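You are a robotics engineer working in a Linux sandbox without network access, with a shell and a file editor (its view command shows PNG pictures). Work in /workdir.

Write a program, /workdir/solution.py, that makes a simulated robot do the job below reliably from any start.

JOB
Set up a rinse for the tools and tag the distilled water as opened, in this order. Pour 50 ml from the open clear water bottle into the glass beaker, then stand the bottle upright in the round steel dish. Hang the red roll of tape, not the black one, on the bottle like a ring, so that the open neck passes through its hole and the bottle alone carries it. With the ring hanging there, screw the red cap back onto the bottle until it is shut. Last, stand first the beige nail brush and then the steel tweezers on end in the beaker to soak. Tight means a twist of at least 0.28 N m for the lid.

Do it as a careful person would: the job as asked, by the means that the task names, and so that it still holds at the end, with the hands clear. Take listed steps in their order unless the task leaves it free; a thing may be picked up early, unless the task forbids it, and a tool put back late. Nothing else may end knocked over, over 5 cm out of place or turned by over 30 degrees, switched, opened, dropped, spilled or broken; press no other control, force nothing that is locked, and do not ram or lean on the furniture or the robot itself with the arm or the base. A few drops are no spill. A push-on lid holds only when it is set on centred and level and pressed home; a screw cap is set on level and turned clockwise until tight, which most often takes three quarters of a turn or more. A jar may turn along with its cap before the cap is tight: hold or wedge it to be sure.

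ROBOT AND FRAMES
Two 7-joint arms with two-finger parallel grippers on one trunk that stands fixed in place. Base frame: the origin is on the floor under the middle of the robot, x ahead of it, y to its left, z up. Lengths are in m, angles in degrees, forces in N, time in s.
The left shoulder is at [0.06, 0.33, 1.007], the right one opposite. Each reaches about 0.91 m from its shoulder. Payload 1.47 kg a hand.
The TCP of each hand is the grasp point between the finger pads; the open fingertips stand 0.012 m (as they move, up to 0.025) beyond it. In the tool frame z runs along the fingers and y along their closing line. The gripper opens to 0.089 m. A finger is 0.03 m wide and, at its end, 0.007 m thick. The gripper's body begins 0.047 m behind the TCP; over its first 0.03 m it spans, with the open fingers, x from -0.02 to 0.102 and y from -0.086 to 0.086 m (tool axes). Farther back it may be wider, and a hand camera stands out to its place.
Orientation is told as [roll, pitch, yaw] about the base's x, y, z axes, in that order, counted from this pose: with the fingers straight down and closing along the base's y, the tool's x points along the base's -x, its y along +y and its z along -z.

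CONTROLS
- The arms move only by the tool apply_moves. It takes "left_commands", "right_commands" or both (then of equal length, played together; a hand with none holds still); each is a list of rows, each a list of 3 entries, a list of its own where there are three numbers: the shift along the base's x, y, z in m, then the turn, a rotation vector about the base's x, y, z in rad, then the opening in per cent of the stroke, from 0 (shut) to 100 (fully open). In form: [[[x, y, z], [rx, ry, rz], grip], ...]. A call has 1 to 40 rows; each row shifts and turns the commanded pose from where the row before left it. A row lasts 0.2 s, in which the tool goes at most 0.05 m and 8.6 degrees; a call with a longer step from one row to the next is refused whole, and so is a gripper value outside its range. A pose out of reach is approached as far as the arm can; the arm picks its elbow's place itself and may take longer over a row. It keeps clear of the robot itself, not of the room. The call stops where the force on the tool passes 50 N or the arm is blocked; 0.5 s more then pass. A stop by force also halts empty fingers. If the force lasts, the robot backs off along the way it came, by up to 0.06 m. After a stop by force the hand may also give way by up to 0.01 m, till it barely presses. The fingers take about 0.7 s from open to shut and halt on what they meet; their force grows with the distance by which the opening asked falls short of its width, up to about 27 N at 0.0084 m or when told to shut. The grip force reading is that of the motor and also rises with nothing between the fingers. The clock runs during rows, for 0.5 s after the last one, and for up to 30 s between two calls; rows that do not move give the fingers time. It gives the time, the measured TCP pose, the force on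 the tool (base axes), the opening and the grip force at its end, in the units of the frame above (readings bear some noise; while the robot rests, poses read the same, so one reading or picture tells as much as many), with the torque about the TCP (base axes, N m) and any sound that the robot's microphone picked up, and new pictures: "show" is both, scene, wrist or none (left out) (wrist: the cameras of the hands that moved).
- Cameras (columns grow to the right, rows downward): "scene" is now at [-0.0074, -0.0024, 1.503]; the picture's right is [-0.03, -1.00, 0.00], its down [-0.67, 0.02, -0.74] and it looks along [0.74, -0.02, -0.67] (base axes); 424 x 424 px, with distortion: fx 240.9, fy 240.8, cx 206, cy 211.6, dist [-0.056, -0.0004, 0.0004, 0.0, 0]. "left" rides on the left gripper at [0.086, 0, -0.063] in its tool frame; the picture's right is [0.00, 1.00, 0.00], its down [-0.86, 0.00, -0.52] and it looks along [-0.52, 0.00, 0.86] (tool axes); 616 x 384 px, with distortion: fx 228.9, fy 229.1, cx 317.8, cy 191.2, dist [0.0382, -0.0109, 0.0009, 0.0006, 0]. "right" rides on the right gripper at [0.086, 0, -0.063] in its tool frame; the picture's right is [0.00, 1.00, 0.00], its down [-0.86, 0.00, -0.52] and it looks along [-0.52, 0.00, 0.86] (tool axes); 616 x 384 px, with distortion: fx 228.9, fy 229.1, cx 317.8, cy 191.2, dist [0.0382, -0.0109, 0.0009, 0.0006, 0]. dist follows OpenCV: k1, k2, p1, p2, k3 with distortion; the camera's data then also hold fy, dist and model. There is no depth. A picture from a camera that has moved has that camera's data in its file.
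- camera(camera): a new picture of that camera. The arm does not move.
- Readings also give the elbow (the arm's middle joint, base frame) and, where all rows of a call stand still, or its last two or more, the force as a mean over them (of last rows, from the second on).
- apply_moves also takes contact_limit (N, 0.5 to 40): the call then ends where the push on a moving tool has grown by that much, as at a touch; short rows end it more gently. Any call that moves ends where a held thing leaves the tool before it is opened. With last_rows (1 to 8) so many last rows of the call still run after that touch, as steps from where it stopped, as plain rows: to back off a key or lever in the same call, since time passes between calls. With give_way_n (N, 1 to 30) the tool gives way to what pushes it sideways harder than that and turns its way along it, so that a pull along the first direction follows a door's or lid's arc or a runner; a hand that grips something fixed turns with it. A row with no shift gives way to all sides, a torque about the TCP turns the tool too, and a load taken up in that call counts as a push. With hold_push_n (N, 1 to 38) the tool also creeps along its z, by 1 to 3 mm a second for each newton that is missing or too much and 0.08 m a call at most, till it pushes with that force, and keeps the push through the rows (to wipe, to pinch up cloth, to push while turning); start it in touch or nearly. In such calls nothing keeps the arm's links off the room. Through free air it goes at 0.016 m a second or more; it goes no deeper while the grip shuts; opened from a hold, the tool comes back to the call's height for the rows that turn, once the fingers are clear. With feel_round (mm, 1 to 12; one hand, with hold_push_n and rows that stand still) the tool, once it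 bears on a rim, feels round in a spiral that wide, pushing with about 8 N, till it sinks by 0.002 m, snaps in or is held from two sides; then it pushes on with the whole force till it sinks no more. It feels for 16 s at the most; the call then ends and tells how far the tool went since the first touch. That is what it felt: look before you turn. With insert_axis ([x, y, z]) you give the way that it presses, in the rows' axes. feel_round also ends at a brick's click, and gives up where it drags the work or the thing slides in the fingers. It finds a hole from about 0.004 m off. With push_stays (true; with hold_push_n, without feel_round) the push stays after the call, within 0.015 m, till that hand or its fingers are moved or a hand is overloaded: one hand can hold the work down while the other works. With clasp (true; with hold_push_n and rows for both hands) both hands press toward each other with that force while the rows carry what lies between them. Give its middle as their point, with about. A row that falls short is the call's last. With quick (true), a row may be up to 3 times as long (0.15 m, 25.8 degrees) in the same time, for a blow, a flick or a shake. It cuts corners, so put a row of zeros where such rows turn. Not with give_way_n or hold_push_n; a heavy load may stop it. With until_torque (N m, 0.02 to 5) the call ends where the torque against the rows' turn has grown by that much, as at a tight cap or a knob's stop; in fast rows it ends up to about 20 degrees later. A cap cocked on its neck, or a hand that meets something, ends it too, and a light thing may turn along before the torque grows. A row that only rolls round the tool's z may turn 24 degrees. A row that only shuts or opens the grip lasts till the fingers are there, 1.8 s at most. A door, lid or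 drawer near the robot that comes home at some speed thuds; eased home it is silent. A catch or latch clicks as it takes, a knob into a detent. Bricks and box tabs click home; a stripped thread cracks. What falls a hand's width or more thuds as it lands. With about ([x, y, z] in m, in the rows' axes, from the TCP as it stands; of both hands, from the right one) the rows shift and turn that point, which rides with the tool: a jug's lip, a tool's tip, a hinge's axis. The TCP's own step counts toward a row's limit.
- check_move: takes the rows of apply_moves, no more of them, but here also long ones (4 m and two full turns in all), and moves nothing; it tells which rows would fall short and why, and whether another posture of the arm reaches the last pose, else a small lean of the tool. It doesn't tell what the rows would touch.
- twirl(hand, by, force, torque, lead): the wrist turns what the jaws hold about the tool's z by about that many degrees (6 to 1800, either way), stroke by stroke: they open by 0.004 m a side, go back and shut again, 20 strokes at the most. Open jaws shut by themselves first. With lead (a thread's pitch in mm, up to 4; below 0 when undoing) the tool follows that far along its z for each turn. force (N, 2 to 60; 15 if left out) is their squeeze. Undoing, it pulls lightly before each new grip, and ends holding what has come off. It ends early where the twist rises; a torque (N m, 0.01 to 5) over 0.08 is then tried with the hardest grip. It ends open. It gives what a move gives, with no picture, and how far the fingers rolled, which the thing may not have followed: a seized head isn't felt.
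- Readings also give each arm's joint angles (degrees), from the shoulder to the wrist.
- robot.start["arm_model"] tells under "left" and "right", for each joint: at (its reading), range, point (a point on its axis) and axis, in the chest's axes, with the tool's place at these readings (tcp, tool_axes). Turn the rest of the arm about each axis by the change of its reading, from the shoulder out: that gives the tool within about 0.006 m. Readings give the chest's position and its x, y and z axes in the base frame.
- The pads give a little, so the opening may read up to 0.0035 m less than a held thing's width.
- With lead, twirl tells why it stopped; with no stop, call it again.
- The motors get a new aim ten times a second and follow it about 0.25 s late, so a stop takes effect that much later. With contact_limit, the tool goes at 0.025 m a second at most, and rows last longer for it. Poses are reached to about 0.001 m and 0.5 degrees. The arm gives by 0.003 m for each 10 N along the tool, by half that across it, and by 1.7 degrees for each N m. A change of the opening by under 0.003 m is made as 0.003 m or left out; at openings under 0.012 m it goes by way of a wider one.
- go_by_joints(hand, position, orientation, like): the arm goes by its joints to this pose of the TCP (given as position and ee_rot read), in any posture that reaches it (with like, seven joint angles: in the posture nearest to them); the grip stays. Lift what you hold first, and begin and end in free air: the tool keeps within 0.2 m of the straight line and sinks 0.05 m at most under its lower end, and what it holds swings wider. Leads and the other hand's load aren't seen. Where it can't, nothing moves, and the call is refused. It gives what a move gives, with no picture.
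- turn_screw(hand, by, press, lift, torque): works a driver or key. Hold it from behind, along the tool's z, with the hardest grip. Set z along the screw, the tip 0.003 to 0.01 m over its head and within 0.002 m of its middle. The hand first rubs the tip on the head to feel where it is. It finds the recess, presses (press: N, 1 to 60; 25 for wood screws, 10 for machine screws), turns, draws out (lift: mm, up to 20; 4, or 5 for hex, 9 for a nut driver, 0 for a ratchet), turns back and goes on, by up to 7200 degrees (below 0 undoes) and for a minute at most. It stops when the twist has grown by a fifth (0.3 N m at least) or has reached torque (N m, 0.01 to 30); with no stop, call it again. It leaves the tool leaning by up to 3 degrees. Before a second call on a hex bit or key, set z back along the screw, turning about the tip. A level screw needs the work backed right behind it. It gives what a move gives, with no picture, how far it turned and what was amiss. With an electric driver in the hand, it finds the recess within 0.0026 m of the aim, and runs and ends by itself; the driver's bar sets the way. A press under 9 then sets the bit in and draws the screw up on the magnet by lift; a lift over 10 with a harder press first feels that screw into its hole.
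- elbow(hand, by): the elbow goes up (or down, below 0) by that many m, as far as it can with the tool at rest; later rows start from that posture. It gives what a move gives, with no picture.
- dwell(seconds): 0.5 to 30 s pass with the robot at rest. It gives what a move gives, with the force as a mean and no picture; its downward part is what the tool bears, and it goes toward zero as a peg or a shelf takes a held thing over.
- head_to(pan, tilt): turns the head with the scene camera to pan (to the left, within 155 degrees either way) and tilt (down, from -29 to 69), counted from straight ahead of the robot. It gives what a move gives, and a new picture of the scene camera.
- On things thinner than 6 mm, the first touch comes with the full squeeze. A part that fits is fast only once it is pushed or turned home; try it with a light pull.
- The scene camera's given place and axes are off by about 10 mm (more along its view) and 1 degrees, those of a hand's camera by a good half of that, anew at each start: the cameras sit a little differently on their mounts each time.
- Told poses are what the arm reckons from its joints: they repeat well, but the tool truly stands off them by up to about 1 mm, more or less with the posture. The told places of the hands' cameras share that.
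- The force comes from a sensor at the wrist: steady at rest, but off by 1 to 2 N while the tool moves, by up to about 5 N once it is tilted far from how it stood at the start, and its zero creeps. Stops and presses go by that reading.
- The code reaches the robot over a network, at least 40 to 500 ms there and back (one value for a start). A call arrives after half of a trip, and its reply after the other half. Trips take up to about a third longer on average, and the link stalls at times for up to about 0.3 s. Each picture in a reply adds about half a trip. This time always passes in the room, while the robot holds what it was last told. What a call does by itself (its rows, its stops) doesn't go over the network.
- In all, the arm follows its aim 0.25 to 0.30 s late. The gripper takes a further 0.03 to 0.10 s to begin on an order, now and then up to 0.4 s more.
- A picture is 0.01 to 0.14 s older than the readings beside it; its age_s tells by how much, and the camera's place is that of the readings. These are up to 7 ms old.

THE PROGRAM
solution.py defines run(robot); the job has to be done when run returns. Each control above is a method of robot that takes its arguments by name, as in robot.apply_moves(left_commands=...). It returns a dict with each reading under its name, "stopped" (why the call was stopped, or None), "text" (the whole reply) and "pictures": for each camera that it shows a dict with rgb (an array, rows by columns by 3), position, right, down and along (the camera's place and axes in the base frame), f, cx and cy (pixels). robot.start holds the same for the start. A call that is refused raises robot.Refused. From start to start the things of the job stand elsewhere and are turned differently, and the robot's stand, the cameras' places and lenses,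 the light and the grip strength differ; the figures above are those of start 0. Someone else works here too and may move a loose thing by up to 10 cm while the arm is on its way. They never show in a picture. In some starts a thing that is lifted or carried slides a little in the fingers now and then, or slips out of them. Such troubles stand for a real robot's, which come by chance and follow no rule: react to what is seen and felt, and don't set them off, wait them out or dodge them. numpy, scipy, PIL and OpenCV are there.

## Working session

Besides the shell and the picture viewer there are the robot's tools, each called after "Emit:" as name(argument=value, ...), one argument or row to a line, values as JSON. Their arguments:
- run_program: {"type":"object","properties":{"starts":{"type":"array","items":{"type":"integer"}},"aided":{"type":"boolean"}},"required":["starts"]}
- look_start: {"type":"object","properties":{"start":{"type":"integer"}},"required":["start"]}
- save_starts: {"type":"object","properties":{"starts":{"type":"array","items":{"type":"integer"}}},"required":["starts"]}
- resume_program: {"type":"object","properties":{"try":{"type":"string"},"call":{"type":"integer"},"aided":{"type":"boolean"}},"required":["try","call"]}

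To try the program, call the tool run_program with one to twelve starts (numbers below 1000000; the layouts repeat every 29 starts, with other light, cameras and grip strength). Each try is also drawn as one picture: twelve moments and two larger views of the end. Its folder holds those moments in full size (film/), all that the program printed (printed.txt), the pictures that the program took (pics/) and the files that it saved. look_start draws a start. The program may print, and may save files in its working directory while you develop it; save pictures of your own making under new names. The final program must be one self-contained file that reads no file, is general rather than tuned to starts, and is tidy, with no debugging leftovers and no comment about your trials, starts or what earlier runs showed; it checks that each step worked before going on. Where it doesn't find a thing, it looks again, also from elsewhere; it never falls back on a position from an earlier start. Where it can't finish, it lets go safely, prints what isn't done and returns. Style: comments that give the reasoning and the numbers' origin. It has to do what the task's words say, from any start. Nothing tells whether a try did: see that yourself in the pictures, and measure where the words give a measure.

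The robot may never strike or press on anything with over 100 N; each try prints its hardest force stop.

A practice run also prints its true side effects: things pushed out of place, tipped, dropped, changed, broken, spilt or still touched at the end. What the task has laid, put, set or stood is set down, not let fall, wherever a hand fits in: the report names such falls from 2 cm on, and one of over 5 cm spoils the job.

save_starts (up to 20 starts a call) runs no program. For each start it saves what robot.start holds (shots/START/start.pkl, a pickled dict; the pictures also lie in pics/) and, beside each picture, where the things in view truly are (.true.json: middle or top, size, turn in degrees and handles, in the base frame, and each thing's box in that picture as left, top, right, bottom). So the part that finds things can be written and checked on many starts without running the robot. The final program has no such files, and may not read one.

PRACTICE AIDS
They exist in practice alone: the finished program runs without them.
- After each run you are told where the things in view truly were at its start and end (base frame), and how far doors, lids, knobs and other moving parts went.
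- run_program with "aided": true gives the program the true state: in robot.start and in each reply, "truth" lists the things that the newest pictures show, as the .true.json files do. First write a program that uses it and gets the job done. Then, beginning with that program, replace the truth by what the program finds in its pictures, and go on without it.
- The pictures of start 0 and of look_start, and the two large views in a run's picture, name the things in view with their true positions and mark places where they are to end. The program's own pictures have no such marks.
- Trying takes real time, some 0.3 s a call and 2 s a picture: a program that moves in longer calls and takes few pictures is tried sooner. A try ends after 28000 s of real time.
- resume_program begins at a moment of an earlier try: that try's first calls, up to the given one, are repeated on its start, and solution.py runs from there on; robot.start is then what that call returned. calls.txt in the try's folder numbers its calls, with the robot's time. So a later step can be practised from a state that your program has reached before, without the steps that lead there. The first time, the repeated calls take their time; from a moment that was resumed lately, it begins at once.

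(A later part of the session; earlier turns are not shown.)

View /workdir/v/a.png

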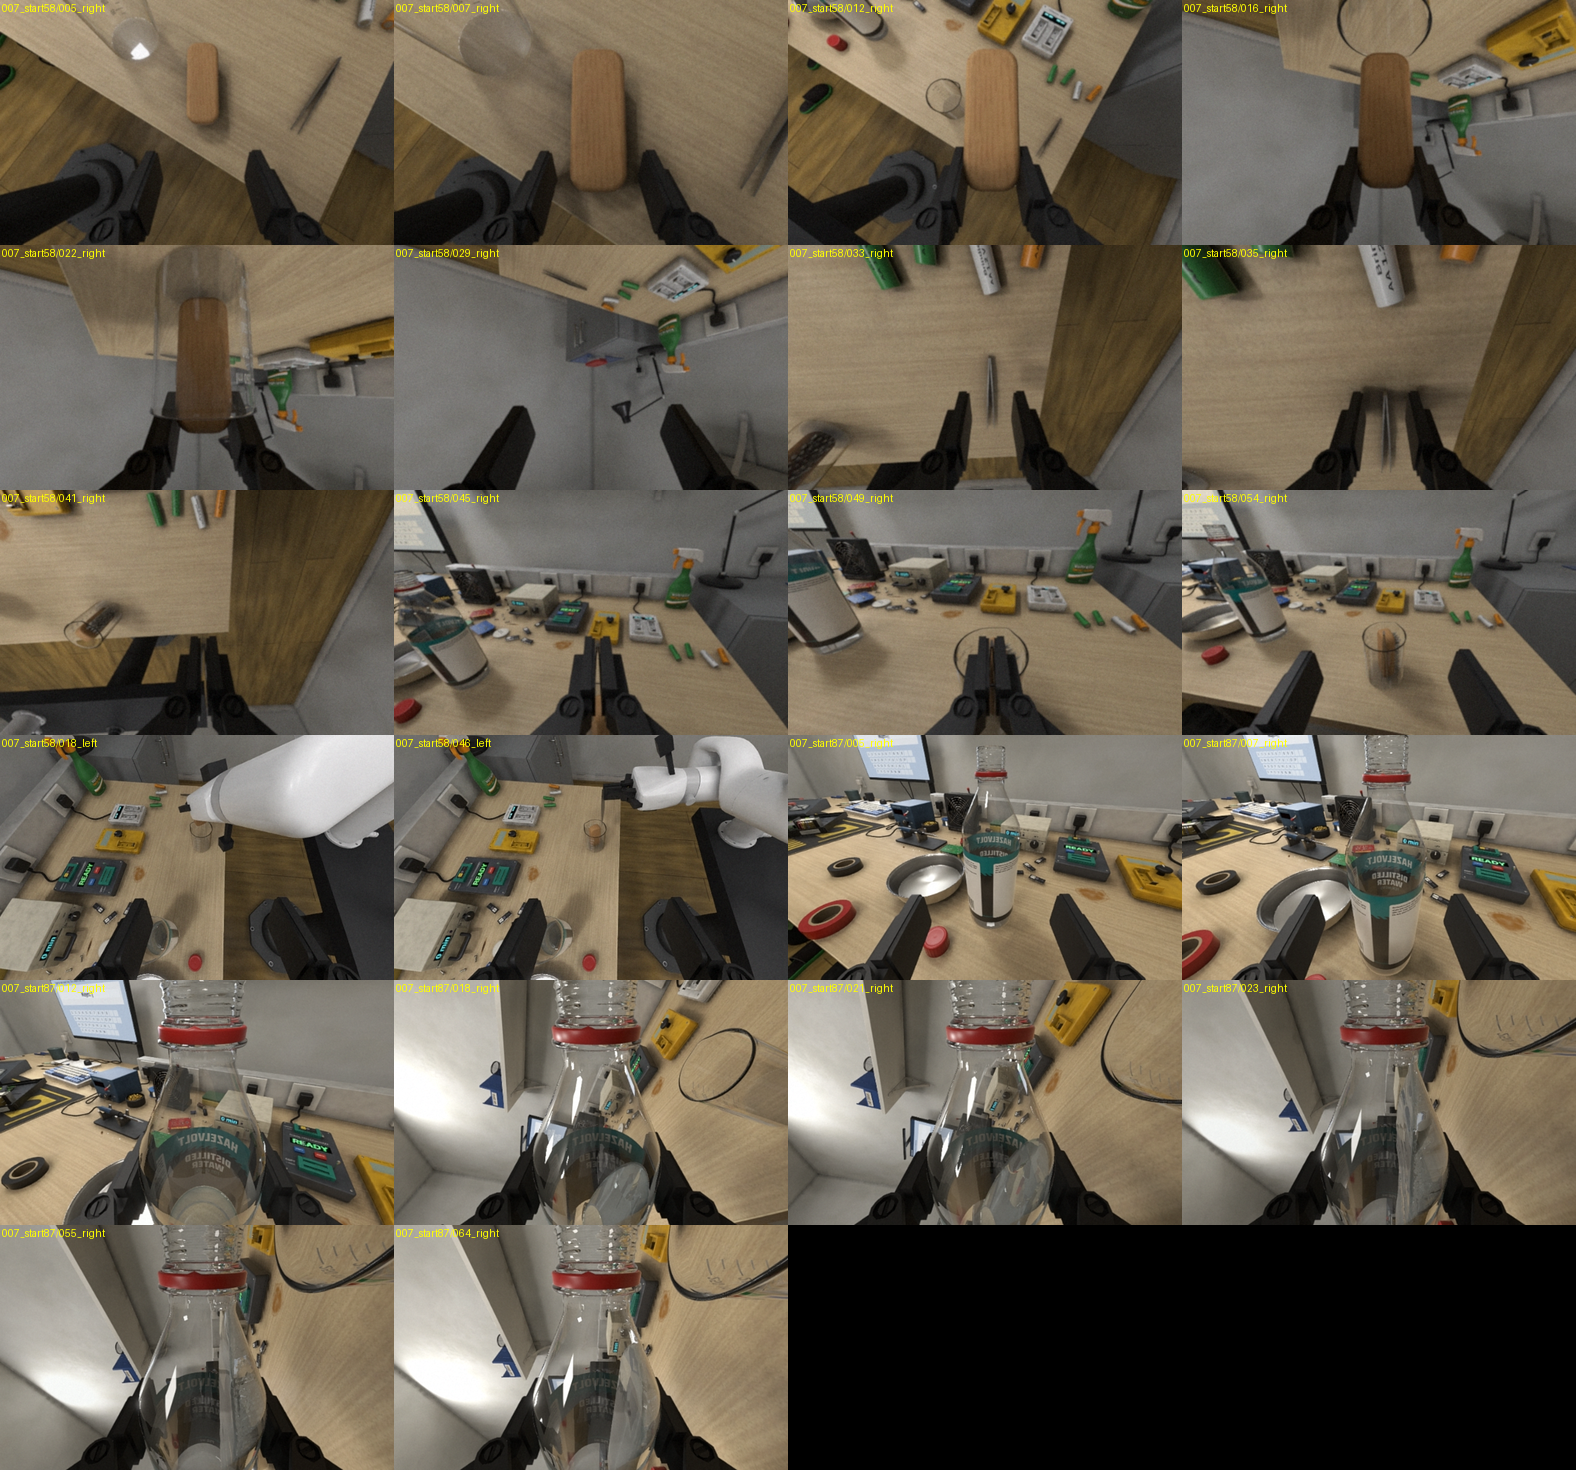

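```bash
cd /workdir; ls; ls src dev runs; wc -l src/*; cat build.sh; cat src/a_base.py src/b_camera.py
```

```text
build.sh
dev
pics
runs
shots
solution.py
src
start0
tab.py
v
dev:
all.sh
cal.py
cal2.pkl
calout.pkl
core.py
e1.py
e2.py
e3.py
e4.py
e5.py
e6.py
ed.py
fake.py
mont.py
rect.py
rp.py
t1.py
t10.py
t11.py
t12.py
t13.py
t14.py
t15.py
t2.py
t3.py
t4.py
t5.py
t6.py
t7.py
t8.py
t9.py
wrap.py
xlib.py

runs:
003_start0
004_start0
005_start0
005_start16
005_start27
006_start29
006_start30
006_start31
006_start32
006_start33
006_start34
006_start35
006_start36
006_start37
006_start38
006_start39
006_start40
007_start0
007_start29
007_start58
007_start87
008_start0
008_start29
008_start58
008_start87
009_start0
010_start101
010_start109
010_start113
010_start116

src:
a_base.py
b_camera.py
c_find.py
d_arm.py
e_hand.py
f_job.py
  135 src/a_base.py
  268 src/b_camera.py
  299 src/c_find.py
  303 src/d_arm.py
  406 src/e_hand.py
  384 src/f_job.py
 1795 total
#!/bin/sh
# ./build.sh dev -> with the logging wrapper; ./build.sh -> the final program
cd /workdir; cat src/*.py > solution.py
[ "$1" = dev ] && cat dev/wrap.py >> solution.py
python3 -c "import ast;ast.parse(open('/workdir/solution.py').read())"; wc -l solution.py
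"""Pour 50 ml, stand the bottle in the dish, ring it with tape, cap it, and soak two tools.

The right hand pours, holds the bottle and moves the tools; the left hand brings the tape and
the cap. Everything is found with the two hand cameras, which are first calibrated against the
bench and the fingers. Lengths are in m, forces in N, and a pose is a 4 x 4 matrix.
"""
import copy
import warnings
from dataclasses import dataclass
from functools import cached_property

import cv2
import numpy as np
from scipy.sparse import coo_matrix
from scipy.sparse.csgraph import connected_components
from scipy.spatial.transform import Rotation

# Sizes of the bench and of the things on it, as measured. Heights count from a thing's foot.
BENCH = 0.75
BOTTLE_R, BOTTLE_H, SHOULDER_H, NECK_H = 0.038, 0.243, 0.16, 0.218
MOUTH_R = 0.014
COLLAR_R, COLLAR_LOW, COLLAR_TOP = 0.0170, 0.2195, 0.2235    # the red band under the thread
LABEL_TOP = 0.143                                           # its top stripe is teal
BEAKER_R, BEAKER_H, BEAKER_WALL, BEAKER_FLOOR = 0.0355, 0.095, 0.002, 0.004
DISH_R, DISH_H, DISH_FLOOR, DISH_FLOOR_R = 0.0755, 0.042, 0.014, 0.047
TAPE_R, TAPE_CORE_R, TAPE_HOLE_R, TAPE_H = 0.031, 0.0205, 0.0175, 0.019
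CAP_R, CAP_H = 0.0175, 0.022
BRUSH = np.array([0.095, 0.036, 0.034])
TWEEZERS = np.array([0.120, 0.011, 0.009])

X, Y, UP = np.eye(3)
HANDS = ('left', 'right')
STROKE = 0.089
FINGERS_DOWN = np.diag([-1.0, 1.0, -1.0])                   # where roll, pitch and yaw are zero


class Trouble(Exception):
    """A step did not work; the message says how."""


class Refusal(Trouble):
    """The robot refused a call, so nothing has moved."""


# ------------------------------------------------------------------------------------ geometry

def unit(v):
    v = np.asarray(v, float)
    return v / np.linalg.norm(v, axis=-1, keepdims=True)


def heading(degrees):
    return np.array([np.cos(np.radians(degrees)), np.sin(np.radians(degrees)), 0.0])


def bearing(v):
    return np.degrees(np.arctan2(v[1], v[0]))


def pose(position=(0, 0, 0), axes=np.eye(3)):
    result = np.eye(4)
    result[:3, :3], result[:3, 3] = axes, position
    return result


def turn(axis, degrees):
    return Rotation.from_rotvec(np.radians(degrees) * np.asarray(axis, float)).as_matrix()


def nudge(six):
    """The pose made of a shift and a rotation vector."""
    return pose(six[:3], Rotation.from_rotvec(six[3:6]).as_matrix())


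def axes_from(z, x):
    """Axes with this z, and with their x as near to the given one as can be."""
    z = unit(z)
    x = unit(x - z * (x @ z))
    return np.column_stack([x, np.cross(z, x), z])


def from_angles(angles):
    return Rotation.from_euler('xyz', angles, degrees=True).as_matrix() @ FINGERS_DOWN


def to_angles(axes):
    with warnings.catch_warnings():
        warnings.simplefilter('ignore')      # a level tool is in gimbal lock, which does no harm
        return Rotation.from_matrix(axes @ FINGERS_DOWN).as_euler('xyz', degrees=True)


def shifted(frame, shift):
    return pose(frame[:3, 3] + shift, frame[:3, :3])


def backed(tool, distance, up=0.0):
    return shifted(tool, up * UP - distance * tool[:3, 2])


def at_height(frame, z):
    return shifted(frame, (z - frame[2, 3]) * UP)


def apply(frame, points):
    return points @ frame[:3, :3].T + frame[:3, 3]


def inverse(frame):
    return np.linalg.inv(frame)


def difference(a, b):
    """The shift and the rotation vector, in base axes, that lead from pose a to pose b."""
    return b[:3, 3] - a[:3, 3], Rotation.from_matrix(b[:3, :3] @ a[:3, :3].T).as_rotvec()


def apart(a, b):
    """The level distance between two poses."""
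    return np.linalg.norm(a[:2, 3] - b[:2, 3])


def lean(frame):
    """The angle in degrees between a frame's z and the vertical."""
    return np.degrees(np.arccos(np.clip(frame[2, 2], -1, 1)))


def circle(radius, z=0.0, count=36):
    a = np.linspace(0, 2 * np.pi, count, endpoint=False)
    return np.c_[radius * np.cos(a), radius * np.sin(a), np.full(count, z)]


def tip_reach(width):
    """How far the fingertips stand beyond the TCP; they swing on an arc (felt on the bench)."""
    return np.interp(width, [0.008, 0.0326, 0.062, STROKE], [0.025, 0.0244, 0.0205, 0.012])


# ------------------------------------------------------------------------------------- cameras

class Eye:
    """What is learnt about one hand camera: how it really sits, and how it shows the bench."""

    def __init__(self):
        self.mount = np.eye(4)
        self.wood = np.ones(3, np.float32)


class View:
    """One undistorted picture of a hand camera, with the tool's pose when it was taken."""

    def __init__(self, picture, eye, tool, width):
        self.eye, self.tool, self.width = eye, tool, width
        self.lens = np.array([[picture['f'], 0, picture['cx']],
                              [0, picture['fy'], picture['cy']], [0, 0, 1.0]])
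        self.told = pose(picture['position'],
                         np.column_stack([picture[k] for k in ('right', 'down', 'along')]))
        self.size = picture['rgb'].shape[1::-1]
        maps = cv2.initUndistortRectifyMap(self.lens, np.array(picture['dist'], float), None,
                                           self.lens, self.size, cv2.CV_32FC1)
        self.rgb = cv2.remap(picture['rgb'], *maps, cv2.INTER_CUBIC, None, cv2.BORDER_REPLICATE)
        self.covered = cv2.remap(np.ones(self.size[::-1], np.float32), *maps, cv2.INTER_LINEAR)

    @property
    def camera(self):
        return self.told @ self.eye.mount

    def project(self, points, camera=None):
        p = apply(inverse(self.camera if camera is None else camera), points) @ self.lens.T
        return p[..., :2] / np.maximum(p[..., 2:], 1e-3)

    def rays(self, pixels):
        """Directions in the camera's own axes."""
        return np.c_[pixels, np.ones(len(pixels))] @ np.linalg.inv(self.lens).T

    def without(self, bodies):
        """This view, less what the bodies cover. Each is the hull of spheres (x, y, z, radius)."""
        ball = np.vstack([np.roll(circle(1.08, count=12), k, 1) for k in range(3)])
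        other = copy.copy(self)
        other.clear = self.clear.copy()
        for spheres in bodies:
            points = (spheres[:, None, :3] + (spheres[:, None, 3:] + 0.003) * ball).reshape(-1, 3)
            points = points[apply(inverse(self.camera), points)[:, 2] > 0.01]
            if len(points):
                cv2.fillConvexPoly(other.clear, cv2.convexHull(self.project(points).astype(np.int32)), 0)
        return other

    @cached_property
    def clear(self):
        """1 where the picture shows the room, 0 on the hand's own fingers."""
        mask = self.covered.copy()
        tip, inner = tip_reach(self.width), self.width / 2
        plate = [[x, y, z] for x in (-0.016, 0.016) for y in (inner - 0.001, inner + 0.014)
                 for z in (tip - 0.002, tip - 0.05)]
        link = [[x, y, z] for x in (-0.012, 0.016)
                for y, z in ((inner - 0.004, tip - 0.045), (inner + 0.016, tip - 0.04),
                             (0.06 + 0.6 * inner, tip - 0.075), (inner - 0.004, tip - 0.07))]
        for part in (plate, link):
            for side in (1, -1):
                pixels = self.project(apply(self.tool, np.array(part) * [1, side, 1]))
                cv2.fillConvexPoly(mask, cv2.convexHull(pixels.astype(np.int32)), 0)
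        return mask

    # Colours are divided by that of the bench, which cancels the camera's cast: bare wood then
    # has equal channels in light and in shadow.
    @cached_property
    def colour(self):
        return cv2.GaussianBlur(self.rgb.astype(np.float32), (0, 0), 0.7) / self.eye.wood

    @cached_property
    def grey(self):
        return self.colour.mean(2)

    @cached_property
    def redness(self):
        r, g = self.colour[..., 0], self.colour[..., 1]
        return (r - g) / (r + g + 0.1)

    @cached_property
    def yellowness(self):
        g, b = self.colour[..., 1], self.colour[..., 2]
        return (g - b) / (g + b + 0.1)

    @cached_property
    def red_level(self):
        """Unlike the ratio above this is linear, so a blurred edge stays in its place."""
        return self.colour[..., 0] - self.colour[..., 1]

    @cached_property
    def warm_level(self):
        return self.colour[..., 0] - self.colour[..., 2]

    @cached_property
    def thin_dark(self):
        """By what share a line of up to 9 px is darker than its surroundings."""
        around = cv2.morphologyEx(self.grey, cv2.MORPH_CLOSE,
                                  cv2.getStructuringElement(cv2.MORPH_ELLIPSE, (9, 9)))
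        return (around - self.grey) / (around + 0.05)


def sample(image, pixels):
    pixels = pixels.astype(np.float32).reshape(len(pixels), -1, 2)
    return cv2.remap(image, pixels, None, cv2.INTER_LINEAR)


def edge_offsets(image, pixels, normals, reach):
    """How far along each normal the image falls most steeply (in px), and by how much."""
    steps = np.arange(-reach - 1.5, reach + 1.6, 0.5)
    profile = sample(image, pixels[:, None] + steps[:, None] * normals[:, None])
    fall = profile[:, :-4] - profile[:, 4:]
    return peak_offsets(fall, steps[2:-2], reach)


def line_offsets(image, pixels, normals, reach):
    """How far along each normal the middle of a bright line lies (in px), and its strength."""
    steps = np.arange(-reach - 1, reach + 1.1, 0.5)
    profile = sample(image, pixels[:, None] + steps[:, None] * normals[:, None])
    return peak_offsets((profile[:, :-2] + profile[:, 1:-1] + profile[:, 2:]) / 3,
                        steps[1:-1], reach)


def peak_offsets(response, steps, reach):
    """The best local peak of each row, nearer ones preferred, to a fraction of a step."""
    before, middle, after = response[:, :-2], response[:, 1:-1], response[:, 2:]
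    peaks = np.where((middle >= before) & (middle > after), middle, 0)
    best = np.argmax(peaks * (1 - 0.5 * (steps[1:-1] / reach) ** 2), 1)
    rows = np.arange(len(best))
    a, b, c = before[rows, best], middle[rows, best], after[rows, best]
    fraction = np.clip(0.5 * (a - c) / np.minimum(a - 2 * b + c, -1e-9), -0.5, 0.5)
    return steps[1:-1][best] + fraction * (steps[1] - steps[0]), peaks[rows, best]


def gauss_newton(residuals, x, spread):
    """One least-squares step. Both the residuals and x / spread count as unit normal errors."""
    r = residuals(x)
    slopes = np.stack([(residuals(x + 0.01 * d) - r) / 0.01 for d in np.diag(spread)], 1)
    return x - spread * np.linalg.solve(slopes.T @ slopes + np.eye(len(x)),
                                        slopes.T @ r + x / spread)


def match_features(views):
    """Points of the bench seen in several views: each sighting's point, view and ray."""
    sift = cv2.SIFT_create(1500, contrastThreshold=0.02, enable_precise_upscale=True)
    rays, codes = [], []
    for view in views:
        keys, code = sift.detectAndCompute(cv2.cvtColor(view.rgb, cv2.COLOR_RGB2GRAY), None)
        sharp = np.array([k.size < 12 for k in keys])
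        rays.append(view.rays(np.array([k.pt for k in keys]))[sharp])
        codes.append(np.sqrt(code / code.sum(1, keepdims=True))[sharp])
    first = np.cumsum([0] + [len(r) for r in rays])
    pairs = []
    for i, one in enumerate(views):
        for j, other in enumerate(views[:i]):
            likeness = codes[i] @ codes[j].T
            b, best = likeness.argmax(1), likeness.max(1)
            mutual = likeness.argmax(0)[b] == np.arange(len(b))
            likeness[np.arange(len(b)), b] = -1
            a = np.nonzero(mutual & (1 - best < 0.64 * (1 - likeness.max(1))))[0]   # ratio 0.8
            b = b[a]
            # Keep the pairs whose rays meet near the bench, within twice the cameras' error.
            u, v = rays[i][a] @ one.told[:3, :3].T, rays[j][b] @ other.told[:3, :3].T
            base, normal = other.told[:3, 3] - one.told[:3, 3], np.cross(u, v)
            s, t = ((np.cross(base, w) * normal).sum(1) / ((normal ** 2).sum(1) + 1e-12)
                    for w in (v, u))
            point = one.told[:3, 3] + u * s[:, None]
            miss = np.linalg.norm(u * s[:, None] - base - v * t[:, None], axis=1)
            good = ((miss < 0.025) & (abs(point[:, 2] - BENCH - 0.07) < 0.13)
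                    & (np.minimum(s, t) > 0.15) & (np.maximum(s, t) < 0.8))
            pairs.append(np.c_[a[good] + first[i], b[good] + first[j]])
    pairs = np.vstack(pairs)
    graph = coo_matrix((np.ones(len(pairs)), pairs.T), (first[-1], first[-1]))
    label = connected_components(graph, directed=False)[1]
    seen_in = np.repeat(np.arange(len(views)), np.diff(first))
    sightings = np.bincount(label)
    distinct = np.bincount(np.unique(np.c_[label, seen_in], axis=0)[:, 0])
    keep = ((sightings >= 2) & (sightings == distinct))[label]
    return np.unique(label[keep], return_inverse=True)[1], seen_in[keep], np.vstack(rays)[keep]


def finger_outline():
    """Points on the outline of the open fingers, in tool axes, and points just outside it.

    The figures are the edges as they show in calibrated pictures: the pad's end and its lower
    edge, then the end and the outer edge of the face toward the camera.
    """
    edges = [([9, 44.15, 8.73], [-9, 44.15, 8.73], [0, 0, 1], 8),
             ([-14.78, 44.15, 2], [-14.78, 44.15, -18], [-1, 0, 0], 10),
             ([15, 47, 8.16], [15, 49.5, 8.16], [0, 0, 1], 3),
             ([15, 51.31, 4], [15, 51.31, -3], [0, 1, 0], 5)]
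    points = np.vstack([np.linspace(a, b, n) for a, b, _, n in edges])
    outside = points + np.vstack([[out] * n for _, _, out, n in edges])
    along = points + np.vstack([[unit(np.subtract(b, a))] * n for a, b, _, n in edges])
    return [np.vstack([p, p * [1, -1, 1]]) / 1000 for p in (points, along, outside)]


def calibrate(views):
    """Find how the two cameras really sit on their hands, from views with open fingers.

    The rays to each matched point must meet, and each camera must see its own fingers where
    they are. The first fixes the far field, the second the near field where the grasps happen.
    """
    eyes = list(dict.fromkeys(view.eye for view in views))
    owner = np.array([eyes.index(view.eye) for view in views])
    point, seen_in, rays = match_features(views)
    told = np.array([view.told for view in views])
    focal = views[0].lens[0, 0]

    def misses(x, weight):
        # Besides the two mounts, each view has its own small error: that of the arm's pose.
        six = x[:12].reshape(2, 6)[owner] + x[12:].reshape(-1, 6)
        origin = (told[:, :3, 3] + np.einsum('vij,vj->vi', told[:, :3, :3], six[:, :3]))[seen_in]
        axes = (told[:, :3, :3] @ Rotation.from_rotvec(six[:, 3:]).as_matrix())[seen_in]
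        d = unit(np.einsum('nij,nj->ni', axes, rays))
        across = (np.eye(3) - d[:, :, None] * d[:, None]) * weight[:, None, None]
        terms = np.concatenate([across, across @ origin[..., None]], 2).reshape(-1, 12)
        sums = np.stack([np.bincount(point, t) for t in terms.T], 1).reshape(-1, 3, 4)
        places = np.linalg.solve(sums[..., :3] + 1e-9 * np.eye(3), sums[..., 3:])[..., 0]
        local = np.einsum('nij,ni->nj', axes, places[point] - origin)
        return (local[:, :2] / local[:, 2:] - rays[:, :2]) * focal, local[:, 2]

    def finger_edges(k, x):
        # The brightest of all views shows the black fingers against a light ground.
        own = [view for view in views if view.eye is eyes[k]]
        view, camera = own[-1], own[-1].told @ nudge(x[6 * k:6 * k + 6])
        points, along, outside = (apply(view.tool, p) for p in finger_outline())
        pixels = view.project(points, camera)
        normals = unit(view.project(along, camera) - pixels)[:, ::-1] * [1, -1]
        normals *= np.sign(((view.project(outside, camera) - pixels) * normals).sum(1))[:, None]
        dark = -np.max([v.rgb.mean(2, dtype=np.float32) for v in own], 0)
        offsets, strength = edge_offsets(dark, pixels, normals, 6)
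        target = pixels + offsets[:, None] * normals
        return lambda x: (strength > 15) * ((view.project(
            points, view.told @ nudge(x[6 * k:6 * k + 6])) - target) * normals).sum(1)

    spread = np.r_[np.tile([0.004] * 3 + [0.008] * 3, 2),
                   np.tile([0.0004] * 3 + [0.0007] * 3, len(views))]
    x, weight, fingers = np.zeros(len(spread)), np.ones(len(point)), []
    for stage, scale in enumerate([4, 2, 1, 0.6, 0.4, 0.4, 0.4]):       # px; tightening
        miss, depth = misses(x, weight)
        trust = 1 / (1 + (miss ** 2).sum(1) / scale ** 2) ** (1 if scale > 0.5 else 2)
        weight = trust * (0.4 / np.maximum(depth, 0.1)) ** 2 + 1e-6
        if stage >= 5:
            fingers = [finger_edges(k, x) for k in range(2)]
        finger_trust = [1 / np.sqrt(1 + (f(x) / (7 - stage)) ** 2) for f in fingers]
        x = gauss_newton(lambda x: np.concatenate(
            [(misses(x, weight)[0] * np.sqrt(trust)[:, None]).ravel() / 0.3]
            + [f(x) * t / 0.6 for f, t in zip(fingers, finger_trust)]), x, spread)
    for k, eye in enumerate(eyes):
        eye.mount = nudge(x[6 * k:6 * k + 6])
    return int((np.linalg.norm(misses(x, weight)[0], axis=1) < 0.5).sum())


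def learn_wood(views):
    """Most of the bench within the arms' reach is bare, so its median colour is the wood's."""
    grid = np.stack(np.meshgrid(np.arange(0.5, 0.76, 0.005), np.arange(-0.45, 0.6, 0.005),
                                [BENCH]), -1).reshape(-1, 3)
    for eye in {view.eye for view in views}:
        colours = []
        for view in (v for v in views if v.eye is eye):
            pixels = view.project(grid)
            colours.append(sample(view.rgb, pixels)[sample(view.clear, pixels) > 0.99])
        colours = np.vstack(colours).astype(np.float32) + 1
        level = colours.mean(1, keepdims=True)
        eye.wood = np.median(colours / level, 0) * np.median(level)
```

```bash
cd /workdir; cat src/c_find.py
```

```text
# ------------------------------------------------------------------------------ finding things
# A thing is found in two steps. Its cues are correlated with a map of the bench, made from all
# views at the cue's height; then its outlines are fitted to the edges in each picture.

def ramp(value, low, high):
    return np.clip((value - low) / (high - low), 0, 1)


# Against the bench's colour, red things have a redness near 0.5, the label's stripe -0.5 and the
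# brush 0.13. Steel has a yellowness near -0.1, the brush 0.12 and the floor over 0.2.
def red(view):
    return ramp(view.redness, 0.2, 0.35)


def thin_red(view):
    return cv2.dilate(ramp(view.redness, 0.1, 0.22), np.ones((3, 3)))


def thin_teal(view):
    return cv2.dilate(ramp(-view.redness, 0.11, 0.2), np.ones((3, 3)))


def steel(view):
    return ramp(-view.yellowness, 0.03, 0.07) * ramp(-abs(view.redness), -0.16, -0.11)


def beige(view):
    return (ramp(view.redness, 0.05, 0.09) * ramp(-view.redness, -0.28, -0.21)
            * ramp(view.yellowness, 0.02, 0.06) * ramp(view.redness - view.yellowness, -0.1, -0.05))


def streak(view):
    return ramp(view.thin_dark, 0.05, 0.25)


def bare(view):
    tint = np.maximum(abs(view.redness), abs(view.yellowness))
    return ramp(-tint, -0.06, -0.035) * ramp(view.grey, 0.35, 0.5) * (1 - streak(view))


def ring(inner, outer):
    return lambda u, v: (np.hypot(u, v) >= inner) & (np.hypot(u, v) <= outer)


def slab(length, width, aside=0.0):
    return lambda u, v: (abs(u) <= length / 2) & (abs(v - aside) <= width / 2)


def border(length, width, thickness):
    return lambda u, v: (slab(length + 2 * thickness, width + 2 * thickness)(u, v)
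                         & ~slab(length, width)(u, v))


def cylinder(radius, low, top):
    return np.vstack([circle(radius, low), circle(radius, top)])


def rounded(length, width, radius, z):
    arc = circle(radius, z, 20) @ turn(UP, 9)
    return arc + np.sign(arc) * [length / 2 - radius, width / 2 - radius, 0]


@dataclass(eq=False)
class Outline:
    """The silhouette of a convex body, as an edge or as a line in one of a View's images."""
    body: np.ndarray
    image: str
    contrast: float          # the least that counts; below 0 where the image rises outward
    search: callable = edge_offsets


@dataclass(eq=False)
class Kind:
    name: str
    least: tuple             # the cue score and the outline support that it must reach
    cues: list               # (feature, height, a region that has it, a region that has not)
    outlines: list
    columns: list            # what it fills when it stands: (place along its x, radius, height)
    spheres: list = ()       # what it fills when it is carried
    long: bool = False       # whether it has a heading, along its x


def red_body(radius, low, top):
    return Outline(cylinder(radius, low, top), 'red_level', 0.05)


# The red outlines show up to 1 mm inside the true size, as the sides shade off toward them.
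BOTTLE = Kind(
    'bottle', (0.17, 0.4),
    [(thin_red, COLLAR_TOP - 0.002, ring(0.014, 0.018), ring(0.026, 0.032)),
     (thin_teal, LABEL_TOP - 0.004, ring(0.035, 0.040), ring(0.054, 0.060))],
    [red_body(COLLAR_R, COLLAR_LOW, COLLAR_TOP)],
    [(0, BOTTLE_R, 0.18), (0, TAPE_R, 0.225), (0, CAP_R, BOTTLE_H + 0.006)],
    [[0, 0, h, BOTTLE_R] for h in (0.04, 0.07, 0.1, 0.13, SHOULDER_H)]
    + [[0, 0, 0.195, 0.023], [0, 0, 0.226, 0.018]] + [[*p, 0.01] for p in circle(0.029, 0.01, 8)])
BEAKER = Kind(
    'beaker', (0.25, 0.65),
    [(streak, BEAKER_H, ring(0.033, 0.036), ring(0.026, 0.030)),
     (streak, BEAKER_H, ring(0.033, 0.036), ring(0.040, 0.044))],
    [Outline(circle(0.0347, BEAKER_H), 'thin_dark', 0.08, line_offsets)],
    [(0, BEAKER_R + 0.003, BEAKER_H)])
DISH = Kind(
    'dish', (0.3, 0.55),
    [(steel, DISH_H - 0.01, ring(0, 0.064), ring(0.082, 0.095))],
    [Outline(circle(DISH_R, DISH_H, 60), 'warm_level', -0.03)],
    [(0, DISH_R, DISH_H)])
TAPE = Kind(
    'red tape', (0.2, 0.55),
    [(red, TAPE_H, ring(0.023, 0.029), ring(0, 0.015)),
     (red, TAPE_H, ring(0.023, 0.029), ring(0.046, 0.052))],
    [red_body(0.0305, 0.0005, TAPE_H), Outline(circle(TAPE_CORE_R, TAPE_H), 'red_level', -0.05)],
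    [(0, TAPE_R, TAPE_H)],
    [[*p, 0.011] for p in circle(0.022, TAPE_H / 2, 8)])
CAP = Kind(
    'cap', (0.35, 0.55),
    [(red, CAP_H, ring(0, 0.015), ring(0.023, 0.029))],
    [red_body(0.0163, 0.0005, CAP_H - 0.0005)],
    [(0, CAP_R, CAP_H)],
    [[0, 0, CAP_H / 2, 0.019]])
NAIL_BRUSH = Kind(
    'nail brush', (0.22, 0.65),
    [(beige, BRUSH[2] - 0.004, slab(0.088, 0.030), border(0.105, 0.048, 0.008))],
    [Outline(np.vstack([rounded(0.095, 0.036, 0.011, z) for z in (0.021, 0.030)]
                       + [rounded(0.089, 0.030, 0.008, BRUSH[2])]), 'red_level', 0.02)],
    [(x, 0.02, BRUSH[2]) for x in (-0.03, -0.01, 0.01, 0.03)],
    [[x, 0, BRUSH[2] / 2, 0.021] for x in (-0.03, -0.01, 0.01, 0.03)], long=True)
STEEL_TWEEZERS = Kind(                                       # their x points to the tips
    'tweezers', (0.45, 0.35),
    [(streak, 0.004, slab(0.1, 0.007), border(0.14, 0.02, 0.006)),
     (bare, 0.004, slab(0.1, 0.008, 0.015), slab(0.1, 0.005)),
     (bare, 0.004, slab(0.1, 0.008, -0.015), slab(0.1, 0.005))],
    [Outline(np.array([[x, side * y, z] for side in (1, -1)
                       for x, y, heights in ((-0.06, 0.0012, (0, 0.009)), (0.02, 0.0042, (0, 0.009)),
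                                             (0.06, 0.0055, (0.004, 0.005))) for z in heights]),
             'grey', -0.04)],
    [(x, 0.008, TWEEZERS[2]) for x in np.linspace(-0.055, 0.055, 8)],
    [[x, 0, TWEEZERS[2] / 2, 0.007] for x in np.linspace(-0.054, 0.054, 7)], long=True)
KINDS = (BOTTLE, BEAKER, DISH, TAPE, CAP, NAIL_BRUSH, STEEL_TWEEZERS)

CELL = 0.002
REACH = np.array([[0.36, -0.76], [0.88, 0.76]])              # the area in which the hands can work


def bench_map(views, feature, height, area):
    """A feature on a level plane, averaged over the views, and where it was seen at all."""
    columns, rows = np.ceil((area[1] - area[0]) / CELL).astype(int)
    cells = np.array([[CELL, 0, area[0, 0]], [0, CELL, area[0, 1]], [0, 0, height], [0, 0, 1]])
    grid = np.stack([*np.meshgrid(np.arange(columns), np.arange(rows)),
                     np.ones((rows, columns))], -1).astype(np.float32)
    total, weights = np.zeros((2, rows, columns), np.float32)
    for view in views:
        warp = view.lens @ inverse(view.camera)[:3] @ cells
        value, clear = (cv2.warpPerspective(image, warp, (columns, rows),
                                            flags=cv2.INTER_LINEAR | cv2.WARP_INVERSE_MAP)
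                        for image in (feature(view), view.clear))
        depth = grid @ warp[2].astype(np.float32)
        weight = clear * (depth > 0.02) / np.maximum(depth, 0.1) ** 2     # near views are sharper
        total += value * weight
        weights += weight
    return total / (weights + 1e-6), (weights > 0.5).astype(np.float32)


def candidates(kind, views, area, floor=BENCH, count=3):
    """The poses within the area at which the kind's cues fit best, with their scores."""
    area = area + [[-0.1], [0.1]]
    maps = {cue[:2]: None for cue in kind.cues}
    for feature, height in maps:
        value, seen = bench_map(views, feature, floor + height, area)
        maps[feature, height] = value / np.maximum(cv2.blur(seen, (15, 15)), 0.6)
    x, y = np.meshgrid(*[np.arange(-48, 49) * CELL] * 2)
    headings, scores = np.arange(0, 180, 6) if kind.long else [0], []
    for angle in headings:
        c, s, _ = heading(angle)
        score = 1.0
        for feature, height, *regions in kind.cues:
            has, lacks = (region(c * x + s * y, c * y - s * x) for region in regions)
            kernel = (has / has.sum() - lacks / lacks.sum()).astype(np.float32)
            rim = min(np.argmax(kernel.any(0)), np.argmax(kernel.any(1)),
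                      np.argmax(kernel.any(0)[::-1]), np.argmax(kernel.any(1)[::-1]))
            contrast = cv2.filter2D(maps[feature, height], -1, kernel[rim:97 - rim, rim:97 - rim])
            score = score * np.maximum(contrast[50:-50, 50:-50], 0)
        scores.append(score)
    best, which = np.max(scores, 0) ** (1 / len(kind.cues)), np.argmax(scores, 0)
    found = []
    for _ in range(count):
        row, column = np.unravel_index(np.argmax(best), best.shape)
        place = area[0] + 0.1 + CELL * np.array([column, row])
        found.append((best[row, column], pose([*place, floor], turn(UP, headings[which[row, column]]))))
        cv2.circle(best, (int(column), int(row)), 20, -1, -1)
    return found


def silhouette(view, body):
    """Points along the outline that a convex body shows, their pixels and outward normals."""
    pixels = view.project(body)
    hull = cv2.convexHull(pixels.astype(np.float32), returnPoints=False)[:, 0]
    a, b = hull, np.roll(hull, -1)
    lengths = np.linalg.norm(pixels[b] - pixels[a], axis=1)
    ends = np.cumsum(lengths)
    marks = np.linspace(0, ends[-1], int(np.clip(ends[-1] / 3, 24, 100)), endpoint=False)
    side = np.searchsorted(ends, marks, 'right')
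    share = 1 - (ends[side] - marks) / lengths[side]
    points = body[a[side]] + share[:, None] * (body[b[side]] - body[a[side]])
    normals = unit(pixels[b[side]] - pixels[a[side]])[:, ::-1] * [1, -1]
    return points, view.project(points), normals


def fit(kind, views, guess, spread, about=None, slack=0.006):
    """Fit a thing's outlines to the pictures, starting up to `slack` off.

    `spread` is how far the pose may differ from the guess (shifts, then turns in rad) in the
    frame `about`. Returns the pose and the share of the visible outline that was found on it.
    """
    about = guess if about is None else about
    x, support = np.zeros(6), 0.0

    def change(x):
        return about @ nudge(x) @ inverse(about)

    for share in (1, 0.6, 0.3, 0.15, 0):
        now, sightings, hits, shown, whole = change(x) @ guess, [], 0.0, 0.0, 0.0
        for view in views:
            for outline in kind.outlines:
                body = apply(now, outline.body)
                depth = apply(inverse(view.camera), body)[:, 2]
                if depth.min() < 0.015:
                    continue
                points, pixels, normals = silhouette(view, body)
                scale = view.lens[0, 0] / depth.mean()                   # px to the metre
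                reach = round(max(2.5, min(slack * share * scale, 25)) * 2) / 2
                visible = np.min([sample(view.clear, pixels + d * normals)[:, 0]
                                  for d in (-2, 2)], 0) > 0.99
                image = np.sign(outline.contrast) * getattr(view, outline.image)
                offsets, strength = outline.search(image.astype(np.float32), pixels, normals, reach)
                found = visible & (strength > abs(outline.contrast))
                trust = found / np.sqrt(1 + (offsets / (0.35 * reach)) ** 2)
                sightings.append((view, apply(inverse(change(x)), points),
                                  pixels + offsets[:, None] * normals, normals * trust[:, None]))
                hits += scale * (found & (abs(offsets) < max(1.5, 0.001 * scale))).sum()
                shown += scale * visible.sum()
                whole = max(whole, scale * len(points))
        if not sightings or hits == 0:
            return guess, 0.0
        x = gauss_newton(lambda x: np.concatenate(
            [((view.project(apply(change(x), points)) - target) * normals).sum(1)
             for view, points, target, normals in sightings]), x, np.maximum(spread, 1e-6))
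        support = hits / max(shown, 0.3 * whole)         # a mere glimpse does not count fully
    return change(x) @ guess, support


def from_closed_end(views, guess):
    """Place the tweezers by their closed end, which is dark and abrupt; the tips fade away."""
    along, across = np.arange(-0.1, 0.1005, 0.001), np.arange(-0.014, 0.0145, 0.001)
    points = apply(guess, np.stack(np.meshgrid(across, along, 0.004), -1)[:, :, 0, [1, 0, 2]])
    total, weights = np.zeros((2, len(along)))
    for view in views:
        pixels = view.project(points)
        grey = sample(view.grey, pixels)
        around = cv2.morphologyEx(grey, cv2.MORPH_CLOSE, np.ones((1, 15)))
        weight = (sample(view.clear, pixels).min(1) > 0.99) / np.linalg.norm(view.camera[:3, 3] - guess[:3, 3]) ** 4
        total += weight * np.clip(((around - grey) / (around + 0.05))[:, 8:-8].max(1), 0, 0.4)
        weights += weight
    dark = total / (weights + 1e-6)
    # What the darkness is weighed with, in mm from the closed end: bare, body, arms, tips, bare.
    pattern = np.repeat([-1 / 8, 1 / 16, 0.5 / 74, 0, -0.3 / 8], [8, 16, 74, 32, 8])
    scores = np.array([np.correlate(profile, pattern) for profile in (dark, dark[::-1])])
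    flipped, start = np.unravel_index(np.argmax(scores), scores.shape)
    middle = along[start + 8] - 0.0005 + TWEEZERS[0] / 2
    return guess @ pose(axes=turn(UP, 180 * flipped)) @ pose(middle * X)


def refine(kind, views, guess):
    """Fit a thing that rests on a level surface, at the height of the guess."""
    spread = np.array([0.01, 0.01, 0, 0, 0, 0.1 * kind.long])
    if kind is STEEL_TWEEZERS:
        guess, spread[0] = from_closed_end(views, guess), 0
    return fit(kind, views, guess, spread)


def find(kind, views, area, floor=BENCH):
    """Where the thing stands, or None: both its cues and its outlines have to be there."""
    best, best_merit = None, 0.0
    for score, guess in candidates(kind, views, area, floor):
        if score > kind.least[0]:
            place, support = refine(kind, views, guess)
            if support > kind.least[1] and score * support > best_merit:
                best, best_merit = place, score * support
    return best


def bench_area(views):
    """The corners of the bench's front part, where there is bare wood and so room for things."""
    wood = bench_map(views, bare, BENCH, REACH)[0] > 0.5
    front = np.argmax(wood.mean(0) > 0.3)
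    rows = np.nonzero(wood[:, front + 10:front + 100].mean(1) > 0.3)[0]
    low = REACH[0] + CELL * np.array([front, rows[0]])
    return np.array([low, [min(low[0] + 0.36, REACH[1, 0]), REACH[0, 1] + CELL * rows[-1]]])
```

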